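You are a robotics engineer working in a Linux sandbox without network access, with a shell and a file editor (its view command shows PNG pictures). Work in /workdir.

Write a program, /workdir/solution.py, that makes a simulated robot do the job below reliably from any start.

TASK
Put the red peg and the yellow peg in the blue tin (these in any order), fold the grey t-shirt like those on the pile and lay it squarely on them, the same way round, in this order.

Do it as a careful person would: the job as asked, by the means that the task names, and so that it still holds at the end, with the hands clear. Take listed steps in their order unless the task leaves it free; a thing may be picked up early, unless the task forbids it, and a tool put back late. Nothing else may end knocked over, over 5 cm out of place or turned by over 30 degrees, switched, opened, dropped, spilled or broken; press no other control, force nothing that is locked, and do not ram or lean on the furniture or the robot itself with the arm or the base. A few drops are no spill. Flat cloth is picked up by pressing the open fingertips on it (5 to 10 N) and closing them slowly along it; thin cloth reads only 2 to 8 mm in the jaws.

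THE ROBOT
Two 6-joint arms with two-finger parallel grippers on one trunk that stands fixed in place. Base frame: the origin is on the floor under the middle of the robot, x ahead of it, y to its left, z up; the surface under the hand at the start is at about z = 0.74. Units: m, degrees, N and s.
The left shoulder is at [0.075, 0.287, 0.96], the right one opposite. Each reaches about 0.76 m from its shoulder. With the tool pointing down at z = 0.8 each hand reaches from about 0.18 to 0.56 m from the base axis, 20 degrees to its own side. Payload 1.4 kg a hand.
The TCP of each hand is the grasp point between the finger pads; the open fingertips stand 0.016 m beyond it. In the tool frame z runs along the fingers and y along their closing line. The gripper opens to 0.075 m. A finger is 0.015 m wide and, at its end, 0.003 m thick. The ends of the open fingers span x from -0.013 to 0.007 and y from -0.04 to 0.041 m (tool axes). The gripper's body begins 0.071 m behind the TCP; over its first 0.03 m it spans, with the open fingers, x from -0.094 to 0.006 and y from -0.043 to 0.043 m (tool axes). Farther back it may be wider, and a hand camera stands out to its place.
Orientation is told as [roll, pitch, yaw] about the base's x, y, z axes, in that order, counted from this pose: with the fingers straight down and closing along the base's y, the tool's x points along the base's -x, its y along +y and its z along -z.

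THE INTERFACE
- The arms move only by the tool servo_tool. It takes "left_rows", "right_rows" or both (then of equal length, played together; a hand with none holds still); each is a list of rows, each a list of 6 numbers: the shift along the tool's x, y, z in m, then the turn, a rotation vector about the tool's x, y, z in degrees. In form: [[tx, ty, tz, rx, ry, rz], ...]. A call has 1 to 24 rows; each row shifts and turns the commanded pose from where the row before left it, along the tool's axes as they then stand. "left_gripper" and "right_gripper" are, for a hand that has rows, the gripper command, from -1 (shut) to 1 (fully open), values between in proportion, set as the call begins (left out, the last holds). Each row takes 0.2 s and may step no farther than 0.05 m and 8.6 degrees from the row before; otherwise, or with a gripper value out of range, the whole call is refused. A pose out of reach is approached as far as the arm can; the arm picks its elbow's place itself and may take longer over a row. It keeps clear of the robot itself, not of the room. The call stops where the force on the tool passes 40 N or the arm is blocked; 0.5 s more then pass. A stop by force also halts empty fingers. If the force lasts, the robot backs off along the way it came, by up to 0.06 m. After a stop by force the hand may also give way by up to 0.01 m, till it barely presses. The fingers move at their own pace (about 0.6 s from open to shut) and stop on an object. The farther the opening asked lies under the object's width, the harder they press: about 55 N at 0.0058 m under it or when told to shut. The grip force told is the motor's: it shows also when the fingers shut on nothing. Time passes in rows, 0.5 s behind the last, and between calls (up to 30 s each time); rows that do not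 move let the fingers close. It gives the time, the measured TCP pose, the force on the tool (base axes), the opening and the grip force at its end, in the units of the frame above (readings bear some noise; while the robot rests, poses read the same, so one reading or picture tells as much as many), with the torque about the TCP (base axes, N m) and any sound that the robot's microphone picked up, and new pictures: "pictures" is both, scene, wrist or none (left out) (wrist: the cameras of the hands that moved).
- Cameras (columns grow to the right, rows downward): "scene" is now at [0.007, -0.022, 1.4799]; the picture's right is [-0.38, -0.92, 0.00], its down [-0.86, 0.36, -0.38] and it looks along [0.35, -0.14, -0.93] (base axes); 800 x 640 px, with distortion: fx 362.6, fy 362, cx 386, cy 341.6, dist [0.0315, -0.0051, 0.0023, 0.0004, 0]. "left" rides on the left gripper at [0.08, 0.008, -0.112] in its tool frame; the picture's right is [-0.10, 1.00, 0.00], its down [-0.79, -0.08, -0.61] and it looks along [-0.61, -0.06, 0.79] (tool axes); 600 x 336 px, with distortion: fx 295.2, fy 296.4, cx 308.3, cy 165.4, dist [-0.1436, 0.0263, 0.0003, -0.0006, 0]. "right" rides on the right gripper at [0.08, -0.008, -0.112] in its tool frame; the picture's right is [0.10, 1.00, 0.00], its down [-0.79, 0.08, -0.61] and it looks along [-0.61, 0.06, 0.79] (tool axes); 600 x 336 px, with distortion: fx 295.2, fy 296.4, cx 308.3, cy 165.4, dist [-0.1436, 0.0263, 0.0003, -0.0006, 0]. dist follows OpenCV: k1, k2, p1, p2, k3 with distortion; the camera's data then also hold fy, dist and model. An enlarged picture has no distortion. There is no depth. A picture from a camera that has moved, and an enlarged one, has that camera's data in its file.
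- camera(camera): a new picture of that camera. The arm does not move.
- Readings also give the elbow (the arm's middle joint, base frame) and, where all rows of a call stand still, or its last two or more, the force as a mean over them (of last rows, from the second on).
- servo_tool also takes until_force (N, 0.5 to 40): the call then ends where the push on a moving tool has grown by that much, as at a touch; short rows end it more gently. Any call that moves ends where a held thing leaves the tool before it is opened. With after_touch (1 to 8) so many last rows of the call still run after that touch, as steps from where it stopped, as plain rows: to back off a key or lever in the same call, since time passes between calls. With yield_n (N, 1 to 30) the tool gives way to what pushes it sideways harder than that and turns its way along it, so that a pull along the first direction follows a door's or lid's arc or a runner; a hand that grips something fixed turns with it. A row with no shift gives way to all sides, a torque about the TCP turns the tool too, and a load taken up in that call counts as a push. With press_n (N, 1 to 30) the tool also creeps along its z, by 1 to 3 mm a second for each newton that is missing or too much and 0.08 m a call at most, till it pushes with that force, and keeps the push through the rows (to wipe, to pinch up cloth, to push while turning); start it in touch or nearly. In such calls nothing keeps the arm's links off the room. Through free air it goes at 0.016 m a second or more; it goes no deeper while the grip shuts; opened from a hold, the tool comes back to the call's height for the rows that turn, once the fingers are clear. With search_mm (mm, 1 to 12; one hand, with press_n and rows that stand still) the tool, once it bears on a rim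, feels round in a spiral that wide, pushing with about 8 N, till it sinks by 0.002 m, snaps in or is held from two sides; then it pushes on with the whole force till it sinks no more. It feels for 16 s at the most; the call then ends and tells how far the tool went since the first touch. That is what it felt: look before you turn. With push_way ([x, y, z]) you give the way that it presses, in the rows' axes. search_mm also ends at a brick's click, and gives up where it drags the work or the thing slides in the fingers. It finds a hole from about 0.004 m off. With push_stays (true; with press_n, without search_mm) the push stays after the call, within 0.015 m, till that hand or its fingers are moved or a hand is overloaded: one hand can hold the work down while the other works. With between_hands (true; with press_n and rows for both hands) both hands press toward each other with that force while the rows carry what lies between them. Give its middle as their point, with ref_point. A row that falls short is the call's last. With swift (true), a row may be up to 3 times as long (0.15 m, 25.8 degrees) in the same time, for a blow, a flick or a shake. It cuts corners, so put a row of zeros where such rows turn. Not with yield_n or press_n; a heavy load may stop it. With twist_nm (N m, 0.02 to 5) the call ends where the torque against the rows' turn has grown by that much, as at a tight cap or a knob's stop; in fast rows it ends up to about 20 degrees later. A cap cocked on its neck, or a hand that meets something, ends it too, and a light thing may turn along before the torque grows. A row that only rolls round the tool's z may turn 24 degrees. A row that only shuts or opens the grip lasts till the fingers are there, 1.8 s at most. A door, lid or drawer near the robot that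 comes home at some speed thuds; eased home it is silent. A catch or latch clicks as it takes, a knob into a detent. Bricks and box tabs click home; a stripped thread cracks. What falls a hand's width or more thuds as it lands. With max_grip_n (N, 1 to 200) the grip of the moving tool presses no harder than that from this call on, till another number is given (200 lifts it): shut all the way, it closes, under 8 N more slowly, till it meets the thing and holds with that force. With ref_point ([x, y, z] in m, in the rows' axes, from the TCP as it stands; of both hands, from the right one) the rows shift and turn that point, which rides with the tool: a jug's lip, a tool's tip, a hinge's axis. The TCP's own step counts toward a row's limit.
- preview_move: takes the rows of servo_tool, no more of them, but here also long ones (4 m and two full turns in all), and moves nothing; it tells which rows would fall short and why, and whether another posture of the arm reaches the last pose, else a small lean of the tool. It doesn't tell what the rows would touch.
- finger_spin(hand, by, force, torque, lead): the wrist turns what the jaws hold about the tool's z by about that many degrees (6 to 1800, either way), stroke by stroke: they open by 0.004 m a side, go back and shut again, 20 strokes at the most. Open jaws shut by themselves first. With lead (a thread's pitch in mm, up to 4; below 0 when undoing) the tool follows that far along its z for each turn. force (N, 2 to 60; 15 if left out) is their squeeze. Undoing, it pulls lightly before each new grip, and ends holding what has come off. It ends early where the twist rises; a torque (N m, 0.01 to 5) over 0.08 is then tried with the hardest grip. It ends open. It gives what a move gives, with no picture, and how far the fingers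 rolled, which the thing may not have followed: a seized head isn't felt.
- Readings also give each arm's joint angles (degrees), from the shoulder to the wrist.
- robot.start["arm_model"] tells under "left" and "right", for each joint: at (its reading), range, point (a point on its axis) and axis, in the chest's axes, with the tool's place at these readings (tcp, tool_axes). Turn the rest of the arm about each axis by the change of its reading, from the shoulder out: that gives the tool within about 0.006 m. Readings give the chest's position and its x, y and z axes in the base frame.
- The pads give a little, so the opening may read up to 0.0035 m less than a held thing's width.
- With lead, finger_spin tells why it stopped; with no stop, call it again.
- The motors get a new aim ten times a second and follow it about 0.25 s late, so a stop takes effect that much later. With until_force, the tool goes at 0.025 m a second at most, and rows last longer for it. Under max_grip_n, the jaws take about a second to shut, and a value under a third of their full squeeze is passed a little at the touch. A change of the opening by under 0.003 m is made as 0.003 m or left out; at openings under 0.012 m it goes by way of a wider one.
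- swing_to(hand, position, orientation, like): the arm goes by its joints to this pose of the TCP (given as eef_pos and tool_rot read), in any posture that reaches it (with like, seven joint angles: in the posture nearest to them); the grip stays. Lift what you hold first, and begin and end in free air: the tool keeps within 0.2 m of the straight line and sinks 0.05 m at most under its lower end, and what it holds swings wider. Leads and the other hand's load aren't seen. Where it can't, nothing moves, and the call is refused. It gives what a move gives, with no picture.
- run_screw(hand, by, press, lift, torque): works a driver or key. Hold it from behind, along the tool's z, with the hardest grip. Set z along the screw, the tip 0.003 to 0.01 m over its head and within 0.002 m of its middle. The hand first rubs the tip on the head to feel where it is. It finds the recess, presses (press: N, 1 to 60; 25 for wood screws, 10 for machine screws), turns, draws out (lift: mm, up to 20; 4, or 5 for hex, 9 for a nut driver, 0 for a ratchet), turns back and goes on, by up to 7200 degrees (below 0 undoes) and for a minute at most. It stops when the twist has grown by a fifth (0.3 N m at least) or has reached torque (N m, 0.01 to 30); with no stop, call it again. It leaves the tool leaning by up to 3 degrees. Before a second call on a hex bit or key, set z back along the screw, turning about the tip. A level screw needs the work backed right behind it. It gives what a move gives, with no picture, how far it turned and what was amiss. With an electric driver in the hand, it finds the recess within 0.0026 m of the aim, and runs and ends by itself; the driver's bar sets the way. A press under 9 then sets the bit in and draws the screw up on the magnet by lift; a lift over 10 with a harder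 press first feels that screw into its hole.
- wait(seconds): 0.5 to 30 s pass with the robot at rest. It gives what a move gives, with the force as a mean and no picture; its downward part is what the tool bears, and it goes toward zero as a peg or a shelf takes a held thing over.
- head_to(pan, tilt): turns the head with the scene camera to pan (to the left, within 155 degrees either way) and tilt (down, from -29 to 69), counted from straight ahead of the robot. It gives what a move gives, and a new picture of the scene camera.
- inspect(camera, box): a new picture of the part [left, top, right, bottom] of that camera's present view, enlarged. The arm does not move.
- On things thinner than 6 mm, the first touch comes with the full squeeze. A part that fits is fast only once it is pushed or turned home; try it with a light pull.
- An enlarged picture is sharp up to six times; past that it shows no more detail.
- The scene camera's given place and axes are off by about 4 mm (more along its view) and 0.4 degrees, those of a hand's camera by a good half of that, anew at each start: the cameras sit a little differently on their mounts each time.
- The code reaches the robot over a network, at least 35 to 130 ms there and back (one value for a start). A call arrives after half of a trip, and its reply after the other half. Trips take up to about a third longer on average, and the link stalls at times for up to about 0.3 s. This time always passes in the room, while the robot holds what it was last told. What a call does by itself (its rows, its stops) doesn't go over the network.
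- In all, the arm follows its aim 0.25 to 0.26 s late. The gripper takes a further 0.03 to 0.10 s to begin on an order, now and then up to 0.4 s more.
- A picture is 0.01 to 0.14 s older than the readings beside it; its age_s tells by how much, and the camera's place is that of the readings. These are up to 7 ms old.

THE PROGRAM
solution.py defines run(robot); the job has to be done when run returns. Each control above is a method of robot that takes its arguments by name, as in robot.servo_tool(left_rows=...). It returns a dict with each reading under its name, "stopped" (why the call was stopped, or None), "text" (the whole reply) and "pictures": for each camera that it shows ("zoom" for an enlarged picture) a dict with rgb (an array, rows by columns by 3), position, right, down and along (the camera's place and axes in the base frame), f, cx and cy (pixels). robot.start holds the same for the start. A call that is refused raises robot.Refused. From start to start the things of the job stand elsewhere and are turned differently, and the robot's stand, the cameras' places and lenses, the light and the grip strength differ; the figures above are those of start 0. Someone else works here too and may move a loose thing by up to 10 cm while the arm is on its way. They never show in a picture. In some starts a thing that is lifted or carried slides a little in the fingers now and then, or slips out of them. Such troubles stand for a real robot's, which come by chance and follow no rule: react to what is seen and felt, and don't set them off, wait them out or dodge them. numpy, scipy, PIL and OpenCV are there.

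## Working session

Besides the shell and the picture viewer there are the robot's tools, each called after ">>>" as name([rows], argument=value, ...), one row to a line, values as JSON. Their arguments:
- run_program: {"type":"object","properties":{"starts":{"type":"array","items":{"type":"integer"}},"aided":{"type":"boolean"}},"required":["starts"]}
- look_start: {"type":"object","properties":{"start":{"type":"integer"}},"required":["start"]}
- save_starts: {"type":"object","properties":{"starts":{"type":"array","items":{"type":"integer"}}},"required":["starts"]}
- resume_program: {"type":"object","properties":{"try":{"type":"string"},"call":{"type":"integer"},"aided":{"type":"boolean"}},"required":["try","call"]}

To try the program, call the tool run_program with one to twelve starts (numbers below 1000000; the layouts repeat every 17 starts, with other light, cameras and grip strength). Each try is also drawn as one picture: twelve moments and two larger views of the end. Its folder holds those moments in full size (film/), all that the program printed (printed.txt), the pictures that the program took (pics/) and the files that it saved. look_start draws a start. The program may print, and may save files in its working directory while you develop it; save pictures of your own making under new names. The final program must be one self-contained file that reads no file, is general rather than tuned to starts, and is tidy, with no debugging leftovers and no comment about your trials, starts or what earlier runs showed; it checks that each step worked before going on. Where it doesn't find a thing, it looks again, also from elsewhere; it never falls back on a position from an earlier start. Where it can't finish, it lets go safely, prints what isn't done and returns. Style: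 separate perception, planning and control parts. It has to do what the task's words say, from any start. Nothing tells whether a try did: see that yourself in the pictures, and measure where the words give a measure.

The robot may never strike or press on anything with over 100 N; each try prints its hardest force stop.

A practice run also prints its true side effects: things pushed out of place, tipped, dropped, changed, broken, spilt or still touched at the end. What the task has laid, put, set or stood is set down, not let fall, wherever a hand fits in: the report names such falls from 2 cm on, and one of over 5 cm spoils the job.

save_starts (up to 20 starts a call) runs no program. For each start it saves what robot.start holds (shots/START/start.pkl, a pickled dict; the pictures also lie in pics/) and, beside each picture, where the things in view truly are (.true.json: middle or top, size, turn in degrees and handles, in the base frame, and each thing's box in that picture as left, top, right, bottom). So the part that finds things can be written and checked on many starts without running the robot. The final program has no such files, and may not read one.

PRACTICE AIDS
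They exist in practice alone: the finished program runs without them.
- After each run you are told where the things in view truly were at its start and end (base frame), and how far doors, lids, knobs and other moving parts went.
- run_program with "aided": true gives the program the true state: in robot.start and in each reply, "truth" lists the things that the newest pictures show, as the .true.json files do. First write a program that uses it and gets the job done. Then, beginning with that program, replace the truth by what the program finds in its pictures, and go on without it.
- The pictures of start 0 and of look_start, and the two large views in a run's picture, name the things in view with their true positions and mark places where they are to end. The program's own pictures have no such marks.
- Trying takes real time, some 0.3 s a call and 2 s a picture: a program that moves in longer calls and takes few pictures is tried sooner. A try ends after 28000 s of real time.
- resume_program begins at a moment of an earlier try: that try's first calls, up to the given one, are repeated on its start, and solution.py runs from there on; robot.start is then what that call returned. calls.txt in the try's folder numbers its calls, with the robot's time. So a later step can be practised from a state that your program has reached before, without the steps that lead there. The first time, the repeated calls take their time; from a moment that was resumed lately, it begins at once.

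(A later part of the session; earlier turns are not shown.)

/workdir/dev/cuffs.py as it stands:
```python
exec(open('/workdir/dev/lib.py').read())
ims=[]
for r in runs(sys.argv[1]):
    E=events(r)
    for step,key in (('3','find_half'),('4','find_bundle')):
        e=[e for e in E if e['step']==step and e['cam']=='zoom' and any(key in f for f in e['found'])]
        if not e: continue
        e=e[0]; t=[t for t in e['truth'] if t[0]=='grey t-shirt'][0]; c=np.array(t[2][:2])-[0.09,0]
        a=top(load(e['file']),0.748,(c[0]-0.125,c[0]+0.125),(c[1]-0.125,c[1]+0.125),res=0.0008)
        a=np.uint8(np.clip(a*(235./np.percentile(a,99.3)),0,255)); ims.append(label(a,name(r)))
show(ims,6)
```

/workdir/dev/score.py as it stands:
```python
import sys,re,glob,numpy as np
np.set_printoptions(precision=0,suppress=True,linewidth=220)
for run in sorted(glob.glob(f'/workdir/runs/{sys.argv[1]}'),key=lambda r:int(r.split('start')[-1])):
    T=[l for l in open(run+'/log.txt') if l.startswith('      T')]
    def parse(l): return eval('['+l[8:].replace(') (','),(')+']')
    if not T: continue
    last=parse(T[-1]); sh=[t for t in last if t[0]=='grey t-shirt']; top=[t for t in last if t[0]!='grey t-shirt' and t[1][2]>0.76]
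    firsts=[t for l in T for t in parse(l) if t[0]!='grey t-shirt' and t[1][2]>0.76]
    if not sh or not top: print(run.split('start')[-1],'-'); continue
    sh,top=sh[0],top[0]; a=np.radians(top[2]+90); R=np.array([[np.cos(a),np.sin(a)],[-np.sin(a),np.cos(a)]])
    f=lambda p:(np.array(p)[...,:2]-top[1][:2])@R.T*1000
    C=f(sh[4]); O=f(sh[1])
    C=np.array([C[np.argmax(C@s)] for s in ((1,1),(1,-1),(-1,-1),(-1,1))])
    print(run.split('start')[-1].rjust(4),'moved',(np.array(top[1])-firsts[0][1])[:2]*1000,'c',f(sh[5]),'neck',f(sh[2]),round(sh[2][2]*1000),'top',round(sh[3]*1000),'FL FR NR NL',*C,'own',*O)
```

>>> run_program(starts=[0,12,39,8,4,22,36,7,5,17,2,24], aided=true)

```text
start 0: the program ran to its end; ended at 367 s after 212 calls; force stops 0; side effects: none; picture: runs/045_start0/film.png
truly, at the start (base frame, m): red peg middle [0.343, 0.074, 0.748], turned -112.0 degrees; peg tin top [0.628, 0.171, 0.744], turned -102.0 degrees; yellow peg middle [0.43, 0.079, 0.748], turned -90.0 degrees; grey t-shirt middle [0.444, -0.18, 0.742], its own corners (two of the hem, then the upper outer ends) [[0.184, -0.362, 0.742], [0.184, 0.002, 0.743], [0.571, 0.095, 0.743], [0.571, -0.455, 0.743]], the middle of its top edge [0.668, -0.18, 0.742], 100% lying open; hessian middle [0.332, 0.334, 0.759], its own corners [[0.314, 0.443, 0.743], [0.346, 0.346, 0.743], [0.417, 0.236, 0.743], [0.229, 0.319, 0.743]], 35% lying open; folded grey t-shirt middle [0.317, -0.538, 0.771], turned -91.0 degrees
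truly, at the end (base frame, m): red peg middle [0.635, 0.194, 0.752], turned -7.0 degrees; peg tin top [0.63, 0.17, 0.744], turned -101.0 degrees; yellow peg middle [0.63, 0.163, 0.752], turned -6.0 degrees; grey t-shirt middle [0.314, -0.527, 0.794], its own corners (two of the hem, then the upper outer ends) [[0.428, -0.493, 0.79], [0.431, -0.567, 0.792], [0.312, -0.511, 0.786], [0.303, -0.501, 0.786]], the middle of its top edge [0.426, -0.547, 0.788], 28% lying open; hessian middle [0.332, 0.334, 0.759], its own corners [[0.314, 0.443, 0.743], [0.346, 0.346, 0.743], [0.417, 0.236, 0.743], [0.229, 0.319, 0.743]], 35% lying open; folded grey t-shirt middle [0.317, -0.538, 0.771], turned -91.0 degrees; folded grey t-shirt middle [0.326, -0.547, 0.75], turned -93.0 degrees; short fence middle [0.53, 0.37, 0.758], turned -90.0 degrees; long fence middle [0.495, 0.635, 0.759], turned -90.0 degrees; short fence middle [0.58, 0.37, 0.758], turned -90.0 degrees; long fence middle [0.545, 0.635, 0.758], turned -90.0 degrees

start 12: the program ran to its end; ended at 349 s after 205 calls; force stops 0; side effects: none; picture: runs/045_start12/film.png
truly, at the start (base frame, m): red peg middle [0.316, 0.176, 0.748], turned -164.0 degrees; peg tin top [0.668, 0.206, 0.744], turned -114.0 degrees; yellow peg middle [0.539, 0.223, 0.748], turned -51.0 degrees; grey t-shirt middle [0.444, -0.13, 0.742], its own corners (two of the hem, then the upper outer ends) [[0.184, -0.312, 0.742], [0.184, 0.052, 0.743], [0.571, 0.145, 0.743], [0.571, -0.405, 0.743]], the middle of its top edge [0.668, -0.13, 0.742], 100% lying open; hessian middle [0.332, 0.384, 0.759], its own corners [[0.314, 0.493, 0.743], [0.346, 0.396, 0.743], [0.417, 0.286, 0.743], [0.229, 0.369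, 0.743]], 35% lying open; long fence middle [0.495, 0.685, 0.759], turned -90.0 degrees; long fence middle [0.545, 0.685, 0.758], turned -90.0 degrees; short fence middle [0.53, 0.42, 0.758], turned -90.0 degrees; short fence middle [0.58, 0.42, 0.758], turned -90.0 degrees
truly, at the end (base frame, m): red peg middle [0.673, 0.222, 0.752], turned 135.0 degrees; peg tin top [0.668, 0.206, 0.744], turned -114.0 degrees; yellow peg middle [0.668, 0.197, 0.752], turned -30.0 degrees; grey t-shirt middle [0.332, -0.475, 0.793], its own corners (two of the hem, then the upper outer ends) [[0.424, -0.372, 0.784], [0.461, -0.458, 0.79], [0.354, -0.467, 0.786], [0.336, -0.418, 0.799]], the middle of its top edge [0.437, -0.446, 0.789], 27% lying open; hessian middle [0.332, 0.384, 0.759], its own corners [[0.314, 0.493, 0.743], [0.346, 0.396, 0.743], [0.417, 0.286, 0.743], [0.229, 0.369, 0.743]], 35% lying open; folded grey t-shirt middle [0.341, -0.513, 0.771], turned -79.0 degrees; folded grey t-shirt middle [0.355, -0.512, 0.75], turned -82.0 degrees; short fence middle [0.53, 0.42, 0.758], turned -90.0 degrees; short fence middle [0.58, 0.42, 0.758], turned -90.0 degrees; long fence middle [0.495, 0.685, 0.759], turned -90.0 degrees

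start 39: the program ran to its end; ended at 381 s after 215 calls; force stops 0; side effects: none; picture: runs/045_start39/film.png
truly, at the start (base frame, m): red peg middle [0.237, 0.036, 0.748], turned -25.0 degrees; peg tin top [0.586, 0.18, 0.744], turned -97.0 degrees; yellow peg middle [0.376, 0.063, 0.748], turned -90.0 degrees; grey t-shirt middle [0.444, -0.18, 0.742], its own corners (two of the hem, then the upper outer ends) [[0.184, -0.362, 0.742], [0.184, 0.002, 0.743], [0.571, 0.095, 0.743], [0.571, -0.455, 0.743]], the middle of its top edge [0.668, -0.18, 0.742], 100% lying open; hessian middle [0.332, 0.334, 0.759], its own corners [[0.314, 0.443, 0.743], [0.346, 0.346, 0.743], [0.417, 0.236, 0.743], [0.229, 0.319, 0.743]], 35% lying open; blue tin middle [0.586, 0.18, 0.757], turned -97.0 degrees; short fence middle [0.53, 0.37, 0.758], turned -90.0 degrees; short fence middle [0.58, 0.37, 0.758], turned -90.0 degrees
truly, at the end (base frame, m): red peg middle [0.597, 0.197, 0.752], turned -19.0 degrees; peg tin top [0.585, 0.18, 0.744], turned -97.0 degrees; yellow peg middle [0.588, 0.168, 0.752], turned -17.0 degrees; grey t-shirt middle [0.392, -0.568, 0.793], its own corners (two of the hem, then the upper outer ends) [[0.526, -0.536, 0.785], [0.516, -0.61, 0.794], [0.386, -0.621, 0.801], [0.375, -0.489, 0.79]], the middle of its top edge [0.494, -0.579, 0.789], 28% lying open; hessian middle [0.332, 0.334, 0.759], its own corners [[0.314, 0.443, 0.743], [0.346, 0.346, 0.743], [0.417, 0.236, 0.743], [0.229, 0.319, 0.743]], 35% lying open; folded grey t-shirt middle [0.39, -0.578, 0.771], turned -89.0 degrees; short fence middle [0.53, 0.37, 0.758], turned -90.0 degrees; folded grey t-shirt middle [0.4, -0.586, 0.75], turned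 -92.0 degrees; short fence middle [0.58, 0.37, 0.758], turned -90.0 degrees; long fence middle [0.495, 0.635, 0.759], turned -90.0 degrees

start 8: the program ran to its end; ended at 362 s after 213 calls; force stops 0; side effects: red peg was let fall 4 cm into its place; picture: runs/045_start8/film.png
truly, at the start (base frame, m): red peg middle [0.429, 0.123, 0.748], turned -99.0 degrees; peg tin top [0.797, 0.155, 0.744], turned -57.0 degrees; yellow peg middle [0.501, 0.135, 0.748], turned -89.0 degrees; grey t-shirt middle [0.544, -0.13, 0.742], its own corners (two of the hem, then the upper outer ends) [[0.284, -0.312, 0.742], [0.284, 0.052, 0.743], [0.671, 0.145, 0.743], [0.671, -0.405, 0.743]], the middle of its top edge [0.768, -0.13, 0.742], 100% lying open; hessian middle [0.432, 0.384, 0.759], its own corners [[0.414, 0.493, 0.743], [0.446, 0.396, 0.743], [0.517, 0.286, 0.743], [0.329, 0.369, 0.743]], 35% lying open
truly, at the end (base frame, m): red peg middle [0.78, 0.154, 0.752], turned 7.0 degrees; peg tin top [0.797, 0.155, 0.744], turned -57.0 degrees; yellow peg middle [0.783, 0.134, 0.763], turned -14.0 degrees; grey t-shirt middle [0.407, -0.451, 0.792], its own corners (two of the hem, then the upper outer ends) [[0.531, -0.424, 0.792], [0.53, -0.487, 0.791], [0.398, -0.451, 0.787], [0.373, -0.353, 0.749]], the middle of its top edge [0.515, -0.449, 0.788], 27% lying open; hessian middle [0.432, 0.384, 0.759], its own corners [[0.414, 0.493, 0.743], [0.446, 0.396, 0.743], [0.517, 0.286, 0.743], [0.329, 0.369, 0.743]], 35% lying open; folded grey t-shirt middle [0.411, -0.484, 0.771], turned -96.0 degrees; folded grey t-shirt middle [0.419, -0.498, 0.75], turned -98.0 degrees

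start 4: the program ran to its end; ended at 315 s after 195 calls; force stops 0; side effects: none; picture: runs/045_start4/film.png
truly, at the start (base frame, m): red peg middle [0.332, 0.068, 0.748], turned -30.0 degrees; peg tin top [0.622, 0.171, 0.744], turned -95.0 degrees; yellow peg middle [0.44, 0.09, 0.748], turned -89.0 degrees; grey t-shirt middle [0.444, -0.18, 0.742], its own corners (two of the hem, then the upper outer ends) [[0.184, -0.362, 0.742], [0.184, 0.002, 0.743], [0.571, 0.095, 0.743], [0.571, -0.455, 0.743]], the middle of its top edge [0.668, -0.18, 0.742], 100% lying open; hessian middle [0.332, 0.334, 0.759], its own corners [[0.314, 0.443, 0.743], [0.346, 0.346, 0.743], [0.417, 0.236, 0.743], [0.229, 0.319, 0.743]], 35% lying open; blue tin middle [0.622, 0.171, 0.757], turned -95.0 degrees; short fence middle [0.53, 0.37, 0.758], turned -90.0 degrees; short fence middle [0.58, 0.37, 0.758], turned -90.0 degrees
truly, at the end (base frame, m): red peg middle [0.625, 0.184, 0.752], turned -7.0 degrees; peg tin top [0.622, 0.171, 0.744], turned -95.0 degrees; yellow peg middle [0.629, 0.153, 0.752], turned -8.0 degrees; grey t-shirt middle [0.532, -0.024, 0.765], its own corners (two of the hem, then the upper outer ends) [[0.494, -0.042, 0.749], [0.482, 0.053, 0.755], [0.547, -0.048, 0.757], [0.577, -0.08, 0.752]], the middle of its top edge [0.506, -0.006, 0.745], 18% lying open; hessian middle [0.332, 0.334, 0.759], its own corners [[0.314, 0.443, 0.743], [0.346, 0.346, 0.743], [0.417, 0.236, 0.743], [0.229, 0.319, 0.743]], 35% lying open; short fence middle [0.53, 0.37, 0.758], turned -90.0 degrees; folded grey t-shirt middle [0.384, -0.571, 0.771], turned -89.0 degrees; folded grey t-shirt middle [0.393, -0.578, 0.75], turned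 -92.0 degrees; long fence middle [0.495, 0.635, 0.759], turned -90.0 degrees; short fence middle [0.58, 0.37, 0.758], turned -90.0 degrees; long fence middle [0.545, 0.635, 0.758], turned -90.0 degrees
While trying to fold its shoulders over: the shirt slipped out of the left hand.
While trying to fold its shoulders over: the shirt slipped out of the right hand.
While trying to fold its shoulders over: the folded shirt was not found.
While trying to fold its shoulders over: the folded shirt was not found.
GAVE UP fold its shoulders over

start 22: the program ran to its end; ended at 376 s after 202 calls; force stops 0; side effects: none; picture: runs/045_start22/film.png
truly, at the start (base frame, m): red peg middle [0.237, 0.036, 0.748], turned -25.0 degrees; peg tin top [0.586, 0.18, 0.744], turned -97.0 degrees; yellow peg middle [0.376, 0.063, 0.748], turned -90.0 degrees; grey t-shirt middle [0.444, -0.18, 0.742], its own corners (two of the hem, then the upper outer ends) [[0.184, -0.362, 0.742], [0.184, 0.002, 0.743], [0.571, 0.095, 0.743], [0.571, -0.455, 0.743]], the middle of its top edge [0.668, -0.18, 0.742], 100% lying open; hessian middle [0.332, 0.334, 0.759], its own corners [[0.314, 0.443, 0.743], [0.346, 0.346, 0.743], [0.417, 0.236, 0.743], [0.229, 0.319, 0.743]], 35% lying open; blue tin middle [0.586, 0.18, 0.757], turned -97.0 degrees; short fence middle [0.53, 0.37, 0.758], turned -90.0 degrees; short fence middle [0.58, 0.37, 0.758], turned -90.0 degrees; folded grey t-shirt middle [0.39, -0.578, 0.771], turned -89.0 degrees; folded grey t-shirt middle [0.4, -0.586, 0.75], turned -92.0 degrees
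truly, at the end (base frame, m): red peg middle [0.586, 0.187, 0.752], turned -3.0 degrees; peg tin top [0.585, 0.18, 0.744], turned -97.0 degrees; yellow peg middle [0.574, 0.167, 0.752], turned -12.0 degrees; grey t-shirt middle [0.393, -0.572, 0.795], its own corners (two of the hem, then the upper outer ends) [[0.527, -0.537, 0.785], [0.522, -0.624, 0.793], [0.368, -0.547, 0.786], [0.378, -0.537, 0.8]], the middle of its top edge [0.504, -0.588, 0.788], 27% lying open; hessian middle [0.332, 0.334, 0.759], its own corners [[0.314, 0.443, 0.743], [0.346, 0.346, 0.743], [0.417, 0.236, 0.743], [0.229, 0.319, 0.743]], 35% lying open; short fence middle [0.53, 0.37, 0.758], turned -90.0 degrees; folded grey t-shirt middle [0.39, -0.578, 0.771], turned -89.0 degrees; folded grey t-shirt middle [0.4, -0.586, 0.75], turned -92.0 degrees; long fence middle [0.495, 0.635, 0.759], turned -90.0 degrees; short fence middle [0.58, 0.37, 0.758], turned -90.0 degrees; long fence middle [0.545, 0.635, 0.758], turned -90.0 degrees

start 36: the program ran to its end; ended at 400 s after 231 calls; force stops 0; side effects: none; picture: runs/045_start36/film.png
truly, at the start (base frame, m): red peg middle [0.373, 0.106, 0.748], turned -114.0 degrees; peg tin top [0.744, 0.129, 0.744], turned -102.0 degrees; yellow peg middle [0.466, 0.129, 0.748], turned -73.0 degrees; grey t-shirt middle [0.494, -0.13, 0.742], its own corners (two of the hem, then the upper outer ends) [[0.234, -0.312, 0.742], [0.234, 0.052, 0.743], [0.621, 0.145, 0.743], [0.621, -0.405, 0.743]], the middle of its top edge [0.718, -0.13, 0.742], 100% lying open; hessian middle [0.382, 0.384, 0.759], its own corners [[0.364, 0.493, 0.743], [0.396, 0.396, 0.743], [0.467, 0.286, 0.743], [0.279, 0.369, 0.743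]], 35% lying open; short fence middle [0.58, 0.42, 0.758], turned -90.0 degrees; folded grey t-shirt middle [0.404, -0.501, 0.771], turned -93.0 degrees; folded grey t-shirt middle [0.413, -0.512, 0.75], turned -96.0 degrees; long fence middle [0.545, 0.685, 0.759], turned -90.0 degrees
truly, at the end (base frame, m): red peg middle [0.756, 0.147, 0.752], turned -19.0 degrees; peg tin top [0.744, 0.129, 0.744], turned -102.0 degrees; yellow peg middle [0.751, 0.122, 0.752], turned -10.0 degrees; grey t-shirt middle [0.41, -0.485, 0.794], its own corners (two of the hem, then the upper outer ends) [[0.544, -0.476, 0.787], [0.541, -0.532, 0.782], [0.411, -0.451, 0.795], [0.406, -0.495, 0.787]], the middle of its top edge [0.514, -0.494, 0.79], 26% lying open; hessian middle [0.382, 0.384, 0.759], its own corners [[0.364, 0.493, 0.743], [0.396, 0.396, 0.743], [0.467, 0.286, 0.743], [0.279, 0.369, 0.743]], 35% lying open; folded grey t-shirt middle [0.404, -0.501, 0.771], turned -93.0 degrees; folded grey t-shirt middle [0.413, -0.512, 0.75], turned -96.0 degrees; short fence middle [0.58, 0.42, 0.758], turned -90.0 degrees

start 7: the program ran to its end; ended at 375 s after 202 calls; force stops 0; side effects: none; picture: runs/045_start7/film.png
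truly, at the start (base frame, m): red peg middle [0.335, 0.014, 0.748], turned -121.0 degrees; peg tin top [0.688, 0.079, 0.744], turned -115.0 degrees; yellow peg middle [0.402, 0.022, 0.748], turned -86.0 degrees; grey t-shirt middle [0.444, -0.23, 0.742], its own corners (two of the hem, then the upper outer ends) [[0.184, -0.412, 0.742], [0.184, -0.048, 0.743], [0.571, 0.045, 0.743], [0.571, -0.505, 0.743]], the middle of its top edge [0.668, -0.23, 0.742], 100% lying open; long fence middle [0.495, 0.585, 0.759], turned -90.0 degrees; hessian middle [0.332, 0.284, 0.759], its own corners [[0.314, 0.393, 0.743], [0.346, 0.296, 0.743], [0.417, 0.186, 0.743], [0.229, 0.269, 0.743]], 35% lying open; long fence middle [0.545, 0.585, 0.758], turned -90.0 degrees; short fence middle [0.53, 0.32, 0.758], turned -90.0 degrees; short fence middle [0.58, 0.32, 0.758], turned -90.0 degrees; casting frame leaflet middle [0.734, 0.505, 0.873], turned -90.0 degrees; folded grey t-shirt middle [0.359, -0.607, 0.771], turned -99.0 degrees; folded grey t-shirt middle [0.367, -0.623, 0.75], turned -101.0 degrees
truly, at the end (base frame, m): red peg middle [0.689, 0.1, 0.752], turned -26.0 degrees; peg tin top [0.686, 0.08, 0.744], turned -115.0 degrees; yellow peg middle [0.679, 0.069, 0.752], turned -28.0 degrees; grey t-shirt middle [0.359, -0.584, 0.793], its own corners (two of the hem, then the upper outer ends) [[0.486, -0.567, 0.795], [0.477, -0.638, 0.796], [0.363, -0.568, 0.787], [0.388, -0.504, 0.793]], the middle of its top edge [0.461, -0.612, 0.787], 28% lying open; hessian middle [0.333, 0.284, 0.759], its own corners [[0.315, 0.394, 0.743], [0.346, 0.296, 0.743], [0.417, 0.186, 0.743], [0.229, 0.268, 0.743]], 35% lying open; folded grey t-shirt middle [0.359, -0.607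, 0.771], turned -99.0 degrees; folded grey t-shirt middle [0.367, -0.623, 0.75], turned -101.0 degrees; long fence middle [0.495, 0.585, 0.759], turned -90.0 degrees; short fence middle [0.53, 0.32, 0.758], turned -90.0 degrees; long fence middle [0.545, 0.585, 0.758], turned -90.0 degrees; short fence middle [0.58, 0.32, 0.758], turned -90.0 degrees

start 5: the program ran to its end; ended at 369 s after 213 calls; force stops 0; side effects: none; picture: runs/045_start5/film.png
truly, at the start (base frame, m): red peg middle [0.237, 0.036, 0.748], turned -25.0 degrees; peg tin top [0.586, 0.18, 0.744], turned -97.0 degrees; yellow peg middle [0.376, 0.063, 0.748], turned -90.0 degrees; grey t-shirt middle [0.444, -0.18, 0.742], its own corners (two of the hem, then the upper outer ends) [[0.184, -0.362, 0.742], [0.184, 0.002, 0.743], [0.571, 0.095, 0.743], [0.571, -0.455, 0.743]], the middle of its top edge [0.668, -0.18, 0.742], 100% lying open; hessian middle [0.332, 0.334, 0.759], its own corners [[0.314, 0.443, 0.743], [0.346, 0.346, 0.743], [0.417, 0.236, 0.743], [0.229, 0.319, 0.743]], 35% lying open; blue tin middle [0.586, 0.18, 0.757], turned -97.0 degrees; short fence middle [0.53, 0.37, 0.758], turned -90.0 degrees; short fence middle [0.58, 0.37, 0.758], turned -90.0 degrees; folded grey t-shirt middle [0.39, -0.578, 0.771], turned -89.0 degrees
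truly, at the end (base frame, m): red peg middle [0.589, 0.196, 0.752], turned -3.0 degrees; peg tin top [0.581, 0.181, 0.744], turned -97.0 degrees; yellow peg middle [0.59, 0.166, 0.752], turned -12.0 degrees; grey t-shirt middle [0.387, -0.571, 0.794], its own corners (two of the hem, then the upper outer ends) [[0.522, -0.554, 0.791], [0.519, -0.622, 0.791], [0.389, -0.583, 0.788], [0.347, -0.538, 0.79]], the middle of its top edge [0.485, -0.597, 0.788], 27% lying open; hessian middle [0.332, 0.334, 0.759], its own corners [[0.314, 0.443, 0.743], [0.346, 0.346, 0.743], [0.417, 0.236, 0.743], [0.229, 0.319, 0.743]], 35% lying open; short fence middle [0.53, 0.37, 0.758], turned -90.0 degrees; folded grey t-shirt middle [0.39, -0.578, 0.771], turned -89.0 degrees; folded grey t-shirt middle [0.4, -0.586, 0.75], turned -92.0 degrees; long fence middle [0.495, 0.635, 0.759], turned -90.0 degrees; short fence middle [0.58, 0.37, 0.758], turned -90.0 degrees; long fence middle [0.545, 0.635, 0.758], turned -90.0 degrees

start 17: the program ran to its end; ended at 374 s after 218 calls; force stops 0; side effects: none; picture: runs/045_start17/film.png
truly, at the start (base frame, m): red peg middle [0.343, 0.074, 0.748], turned -112.0 degrees; peg tin top [0.628, 0.171, 0.744], turned -102.0 degrees; yellow peg middle [0.43, 0.079, 0.748], turned -90.0 degrees; grey t-shirt middle [0.444, -0.18, 0.742], its own corners (two of the hem, then the upper outer ends) [[0.184, -0.362, 0.742], [0.184, 0.002, 0.743], [0.571, 0.095, 0.743], [0.571, -0.455, 0.743]], the middle of its top edge [0.668, -0.18, 0.742], 100% lying open; hessian middle [0.332, 0.334, 0.759], its own corners [[0.314, 0.443, 0.743], [0.346, 0.346, 0.743], [0.417, 0.236, 0.743], [0.229, 0.319, 0.743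]], 35% lying open; blue tin middle [0.628, 0.171, 0.757], turned -102.0 degrees; short fence middle [0.53, 0.37, 0.758], turned -90.0 degrees; short fence middle [0.58, 0.37, 0.758], turned -90.0 degrees; folded grey t-shirt middle [0.317, -0.538, 0.771], turned -91.0 degrees
truly, at the end (base frame, m): red peg middle [0.632, 0.192, 0.752], turned -2.0 degrees; peg tin top [0.63, 0.17, 0.744], turned -102.0 degrees; yellow peg middle [0.627, 0.165, 0.752], turned -11.0 degrees; grey t-shirt middle [0.31, -0.53, 0.794], its own corners (two of the hem, then the upper outer ends) [[0.447, -0.485, 0.786], [0.436, -0.571, 0.795], [0.282, -0.615, 0.791], [0.289, -0.446, 0.791]], the middle of its top edge [0.413, -0.527, 0.788], 28% lying open; hessian middle [0.332, 0.334, 0.759], its own corners [[0.314, 0.443, 0.743], [0.346, 0.346, 0.743], [0.417, 0.236, 0.743], [0.229, 0.319, 0.743]], 35% lying open; folded grey t-shirt middle [0.317, -0.538, 0.771], turned -91.0 degrees; folded grey t-shirt middle [0.326, -0.547, 0.75], turned -93.0 degrees; short fence middle [0.53, 0.37, 0.758], turned -90.0 degrees; long fence middle [0.495, 0.635, 0.759], turned -90.0 degrees; short fence middle [0.58, 0.37, 0.758], turned -90.0 degrees; long fence middle [0.545, 0.635, 0.758], turned -90.0 degrees

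start 2: the program ran to its end; ended at 328 s after 202 calls; force stops 1, the hardest at 40 N; side effects: none; picture: runs/045_start2/film.png
truly, at the start (base frame, m): red peg middle [0.373, 0.106, 0.748], turned -114.0 degrees; peg tin top [0.744, 0.129, 0.744], turned -102.0 degrees; yellow peg middle [0.466, 0.129, 0.748], turned -73.0 degrees; grey t-shirt middle [0.494, -0.13, 0.742], its own corners (two of the hem, then the upper outer ends) [[0.234, -0.312, 0.742], [0.234, 0.052, 0.743], [0.621, 0.145, 0.743], [0.621, -0.405, 0.743]], the middle of its top edge [0.718, -0.13, 0.742], 100% lying open; hessian middle [0.382, 0.384, 0.759], its own corners [[0.364, 0.493, 0.743], [0.396, 0.396, 0.743], [0.467, 0.286, 0.743], [0.279, 0.369, 0.743]], 35% lying open; folded grey t-shirt middle [0.404, -0.501, 0.771], turned -93.0 degrees
truly, at the end (base frame, m): red peg middle [0.763, 0.148, 0.752], turned -12.0 degrees; peg tin top [0.746, 0.128, 0.744], turned -103.0 degrees; yellow peg middle [0.752, 0.119, 0.752], turned -12.0 degrees; grey t-shirt middle [0.691, -0.28, 0.751], its own corners (two of the hem, then the upper outer ends) [[0.822, -0.245, 0.76], [0.838, -0.313, 0.753], [0.655, -0.366, 0.749], [0.616, -0.17, 0.741]], the middle of its top edge [0.802, -0.284, 0.748], 30% lying open; hessian middle [0.382, 0.384, 0.759], its own corners [[0.364, 0.493, 0.743], [0.396, 0.396, 0.743], [0.467, 0.286, 0.743], [0.279, 0.369, 0.743]], 35% lying open; folded grey t-shirt middle [0.404, -0.501, 0.771], turned -93.0 degrees; folded grey t-shirt middle [0.413, -0.512, 0.75], turned -96.0 degrees; short fence middle [0.58, 0.42, 0.758], turned -90.0 degrees
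While trying to bring it beside the pile: a move was stopped (stopped in row 1 (right hand): the force on the tool passed its limit at 40 N (the readings are from after the stop); the commanded pose is now the measured one).
While trying to bring it beside the pile: the folded shirt was not found.
While trying to bring it beside the pile: the folded shirt was not found.
While trying to bring it beside the pile: the folded shirt was not found.
GAVE UP bring it beside the pile

start 24: the program ran to its end; ended at 369 s after 206 calls; force stops 0; side effects: none; picture: runs/045_start24/film.png
truly, at the start (base frame, m): red peg middle [0.335, 0.014, 0.748], turned -121.0 degrees; peg tin top [0.688, 0.079, 0.744], turned -115.0 degrees; yellow peg middle [0.402, 0.022, 0.748], turned -86.0 degrees; grey t-shirt middle [0.444, -0.23, 0.742], its own corners (two of the hem, then the upper outer ends) [[0.184, -0.412, 0.742], [0.184, -0.048, 0.743], [0.571, 0.045, 0.743], [0.571, -0.505, 0.743]], the middle of its top edge [0.668, -0.23, 0.742], 100% lying open; long fence middle [0.495, 0.585, 0.759], turned -90.0 degrees; hessian middle [0.332, 0.284, 0.759], its own corners [[0.314, 0.393, 0.743], [0.346, 0.296, 0.743], [0.417, 0.186, 0.743], [0.229, 0.269, 0.743]], 35% lying open; long fence middle [0.545, 0.585, 0.758], turned -90.0 degrees; short fence middle [0.53, 0.32, 0.758], turned -90.0 degrees; short fence middle [0.58, 0.32, 0.758], turned -90.0 degrees; casting frame leaflet middle [0.734, 0.505, 0.873], turned -90.0 degrees
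truly, at the end (base frame, m): red peg middle [0.695, 0.098, 0.752], turned -23.0 degrees; peg tin top [0.688, 0.079, 0.744], turned -115.0 degrees; yellow peg middle [0.68, 0.07, 0.752], turned -23.0 degrees; grey t-shirt middle [0.352, -0.59, 0.794], its own corners (two of the hem, then the upper outer ends) [[0.483, -0.568, 0.798], [0.471, -0.626, 0.792], [0.339, -0.658, 0.79], [0.32, -0.478, 0.78]], the middle of its top edge [0.465, -0.598, 0.788], 27% lying open; hessian middle [0.333, 0.284, 0.759], its own corners [[0.315, 0.393, 0.743], [0.346, 0.296, 0.743], [0.417, 0.186, 0.743], [0.229, 0.269, 0.743]], 35% lying open; folded grey t-shirt middle [0.359, -0.607, 0.771], turned -99.0 degrees; folded grey t-shirt middle [0.367, -0.623, 0.75], turned -101.0 degrees; long fence middle [0.495, 0.585, 0.759], turned -90.0 degrees; short fence middle [0.53, 0.32, 0.758], turned -90.0 degrees; long fence middle [0.545, 0.585, 0.758], turned -90.0 degrees; short fence middle [0.58, 0.32, 0.758], turned -90.0 degrees
```

```bash
cd /workdir; python dev/score.py '045_start*'; python dev/cuffs.py '045_start*'; cp tmp/a.png tmp/b.png; python dev/stages.py '045_start*' 0.19 0.00125 5:0 7:0 end:0 6; python dev/holds.py '045_start*'; python dev/widths.py '045_start*'
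```

```text
   0 moved [0. 0.] c [-3. 11.] neck [109.  -7.] 788 top 823 FL FR NR NL [119. 119.] [117. -90.] [-107.  -86.] [-105.  110.] own [110.  47.] [114. -27.] [-5. 27.] [-15.  37.]
   2 moved [0. 0.] c [275. 236.] neck [386. 238.] 748 top 771 FL FR NR NL [397. 352.] [433. 145.] [183. 123.] [163. 317.] own [404. 278.] [424. 210.] [244. 148.] [194. 342.]
   4 moved [0. 0.] c [158. 544.] neck [132. 563.] 745 top 815 FL FR NR NL [189. 670.] [259. 486.] [114. 440.] [107. 674.] own [119. 527.] [109. 622.] [172. 520.] [202. 488.]
   5 moved [0. 0.] c [-3.  7.] neck [ 95. -21.] 788 top 825 FL FR NR NL [138.  95.] [ 122. -104.] [-102.  -72.] [-100.  101.] own [132.  22.] [128. -46.] [-1. -5.] [-42.  41.]
   7 moved [0. 0.] c [-4. 23.] neck [102.  11.] 787 top 822 FL FR NR NL [120. 129.] [128. -74.] [-105.  -74.] [-107.  122.] own [119.  59.] [121. -12.] [-2. 39.] [ 13. 106.]
   8 moved [0. 0.] c [-7. 32.] neck [100.  46.] 788 top 820 FL FR NR NL [109. 132.] [130. -54.] [-96. -75.] [-123.  113.] own [113.  72.] [119.   9.] [-16.  31.] [-51. 126.]
  12 moved [0. 0.] c [-2. 39.] neck [107.  47.] 789 top 825 FL FR NR NL [ 91. 162.] [144. -19.] [-88. -81.] [-122.  108.] own [108. 123.] [128.  31.] [22. 43.] [13. 94.]
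  17 moved [0. 0.] c [-7.  8.] neck [96. 13.] 788 top 819 FL FR NR NL [128. 118.] [122. -94.] [-103.  -89.] [-112.  103.] own [129.  55.] [120. -31.] [-34. -78.] [-30.  91.]
  22 moved [0. 0.] c [3. 6.] neck [114. -12.] 788 top 819 FL FR NR NL [139. 102.] [ 122. -103.] [-102.  -80.] [-96. 108.] own [138.  39.] [131. -48.] [-21.  31.] [-11.  41.]
  24 moved [0. 0.] c [-10.  16.] neck [103.  25.] 788 top 819 FL FR NR NL [112. 126.] [126. -75.] [-95. -85.] [-124.   97.] own [116.  58.] [114.  -1.] [-12. -54.] [-59. 121.]
  36 moved [0. 0.] c [ 5. 16.] neck [109.  13.] 790 top 821 FL FR NR NL [140. 108.] [135. -84.] [-94. -74.] [-101.  101.] own [138.  32.] [138. -24.] [ 4. 50.] [2. 6.]
  39 moved [0. 0.] c [ 2. 10.] neck [104.  -3.] 789 top 821 FL FR NR NL [135. 113.] [124. -94.] [-99. -80.] [-96. 115.] own [137.  40.] [125. -34.] [ -5. -43.] [-13.  89.]
2l 45:7|-5.4|3.2>1.9 45:4|-5.2|2.6>2.3 45:24|-4.6|2.6 45:36|-4.5|3.9 45:5|-4.3|3.7 45:22|-3.5|2.6 45:39|-2.7|2.4 45:0|-2.0|3.3>2.1 45:2|-1.9|3.2>1.8 45:12|-1.9|2.5 45:8|-1.9|3.0 45:17|-1.8|1.9 

2r 45:0|-4.2|4.0>2.5 45:17|-3.8|3.8 45:5|-3.8|3.5>3.0 45:36|-3.2|2.5 45:8|-3.1|2.3 45:39|-2.7|3.5>2.2 45:4|-2.4|4.3 45:7|-1.9|3.2>2.7 45:2|-1.0|2.4 45:22|-0.9|3.8 45:12|-0.8|4.4>4.1 45:24|-0.5|2.2 

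3l 45:17|-1.3|3.5>1.9 45:0|-0.5|2.3 45:24|-0.1|2.9 45:7|+0.3|3.4 45:2|+0.7|3.2 45:36|+0.7|4.2>3.9 45:12|+0.8|2.1 45:39|+1.5|4.2 45:4|+1.8|2.3 45:22|+2.0|3.5 45:5|+2.0|4.0 45:8|+3.4|1.7 

3r 45:8|+0.5|3.4 45:4|+0.8|4.1 45:24|+1.1|3.8>2.2 45:12|+1.3|1.1 45:7|+1.5|3.6 45:36|+1.5|2.8 45:39|+1.7|3.4 45:2|+1.7|2.1>1.8 45:5|+2.6|2.0 45:0|+3.1|1.8 45:22|+3.3|2.0 45:17|+4.9|2.6 

4l 45:36|-4.3|4.2>3.9 45:4|-4.0|5.5 45:39|-3.9|1.8 45:8|-3.7|3.6 45:24|-3.4|3.8 45:7|-3.3|4.0 45:5|-3.0|1.8 45:4|-3.0|1.7>0.0 45:22|-2.4|2.9 45:17'|-1.9|0.0 45:0'|-1.6|3.6 45:2|-1.2|1.8 45:17|+1.0|0.0 45:12|+1.1|3.9 45:0|+1.4|0.0 45:17''|+4.0|2.6 

4r 45:4|+1.3|3.8 45:36|+2.5|3.9 45:7|+2.6|2.7>2.4 45:12|+2.8|2.0 45:8|+2.9|4.2>2.1 45:4|+3.0|0.0 45:39|+3.0|1.8 45:4'|+3.1|1.2>0.0 45:22|+3.6|4.1>0.6 45:24|+3.9|4.2 45:17|+4.0|3.2>1.9 45:0|+4.6|2.2>1.9 45:2|+5.0|2.8>1.0 45:5|+5.2|3.7 

7r 45:12|+9.6|0.9 45:0|+10.3|5.8 45:5|+11.0|6.3 45:17|+11.1|6.4 45:24|+11.2|7.2 45:8|+11.7|5.1 45:7|+11.7|6.1 45:22|+11.9|6.1 45:36|+12.0|6.7 45:39|+12.5|6.1 

  0 off [ 8. -6.] -8.3 left [105. 109. 108. 106. 103.] strip [207. 213. 210. 208. 203.] mid [-1. -0.  0.  0. -1.] 5:237x212 6:232x214 7:232x220
  2 off [ 16. -14.] -8.3 left [100.  98. 100.  97.  94.] strip [209. 202. 202. 195. 193.] mid [-1. -0.  1. -0. -4.] 5:256x213 6:246x216
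  4 off [ 3. 12.] -10.3 left [106. 104. 100.  95.  89.] strip [210. 209. 200. 186. 174.] mid [ 2. -0. -2. -4. -6.]
  5 off [ 7. -7.] -6.5 left [103. 101.  96.  92.  89.] strip [201. 200. 193. 189. 184.] mid [-0.  0.  0. -1. -3.] 5:245x202 6:242x201 7:245x204
  7 off [ 9. -5.] -17.7 left [ 96. 102. 103. 103. 100.] strip [207. 208. 201. 203. 203.] mid [-2. -0.  2.  0. -4.] 5:240x212 6:235x206 7:235x216
  8 off [1. 4.] -11.6 left [ 99. 103. 104. 104. 103.] strip [205. 206. 198. 200. 199.] mid [-2. -0.  2. -1. -3.] 5:238x208 6:233x208 7:230x209
 12 off [-1.  1.] -4.4 left [105. 106. 107. 108. 108.] strip [211. 212. 209. 209. 206.] mid [-1. -0.  1. -0. -3.] 5:226x209 6:230x210 7:228x218
 17 off [2. 9.] -8.2 left [104. 108. 107. 107. 105.] strip [210. 213. 208. 206. 200.] mid [-1.  0.  1. -0. -2.] 5:248x210 6:241x204 7:240x214
 22 off [ 5. -9.] -7.5 left [109. 104. 102. 100.  95.] strip [212. 209. 204. 197. 188.] mid [ 0. -0. -0. -1. -2.] 5:240x208 6:236x207 7:240x212
 24 off [  8. -18.] -17.1 left [ 95. 100. 103. 103. 102.] strip [206. 207. 203. 198. 193.] mid [ 0. -1.  0.  1.  1.] 5:241x208 6:238x202 7:238x206
 36 off [6. 0.] -9.4 left [87. 93. 97. 96. 96.] strip [198. 197. 195. 192. 189.] mid [ 1. -1.  1. -0. -1.] 5:243x201 6:240x203 7:244x203
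 39 off [-3.  6.] -9.6 left [100. 103. 104. 107. 106.] strip [209. 208. 205. 203. 200.] mid [-1.  0.  0. -0. -2.] 5:246x214 6:239x216 7:242x220
```

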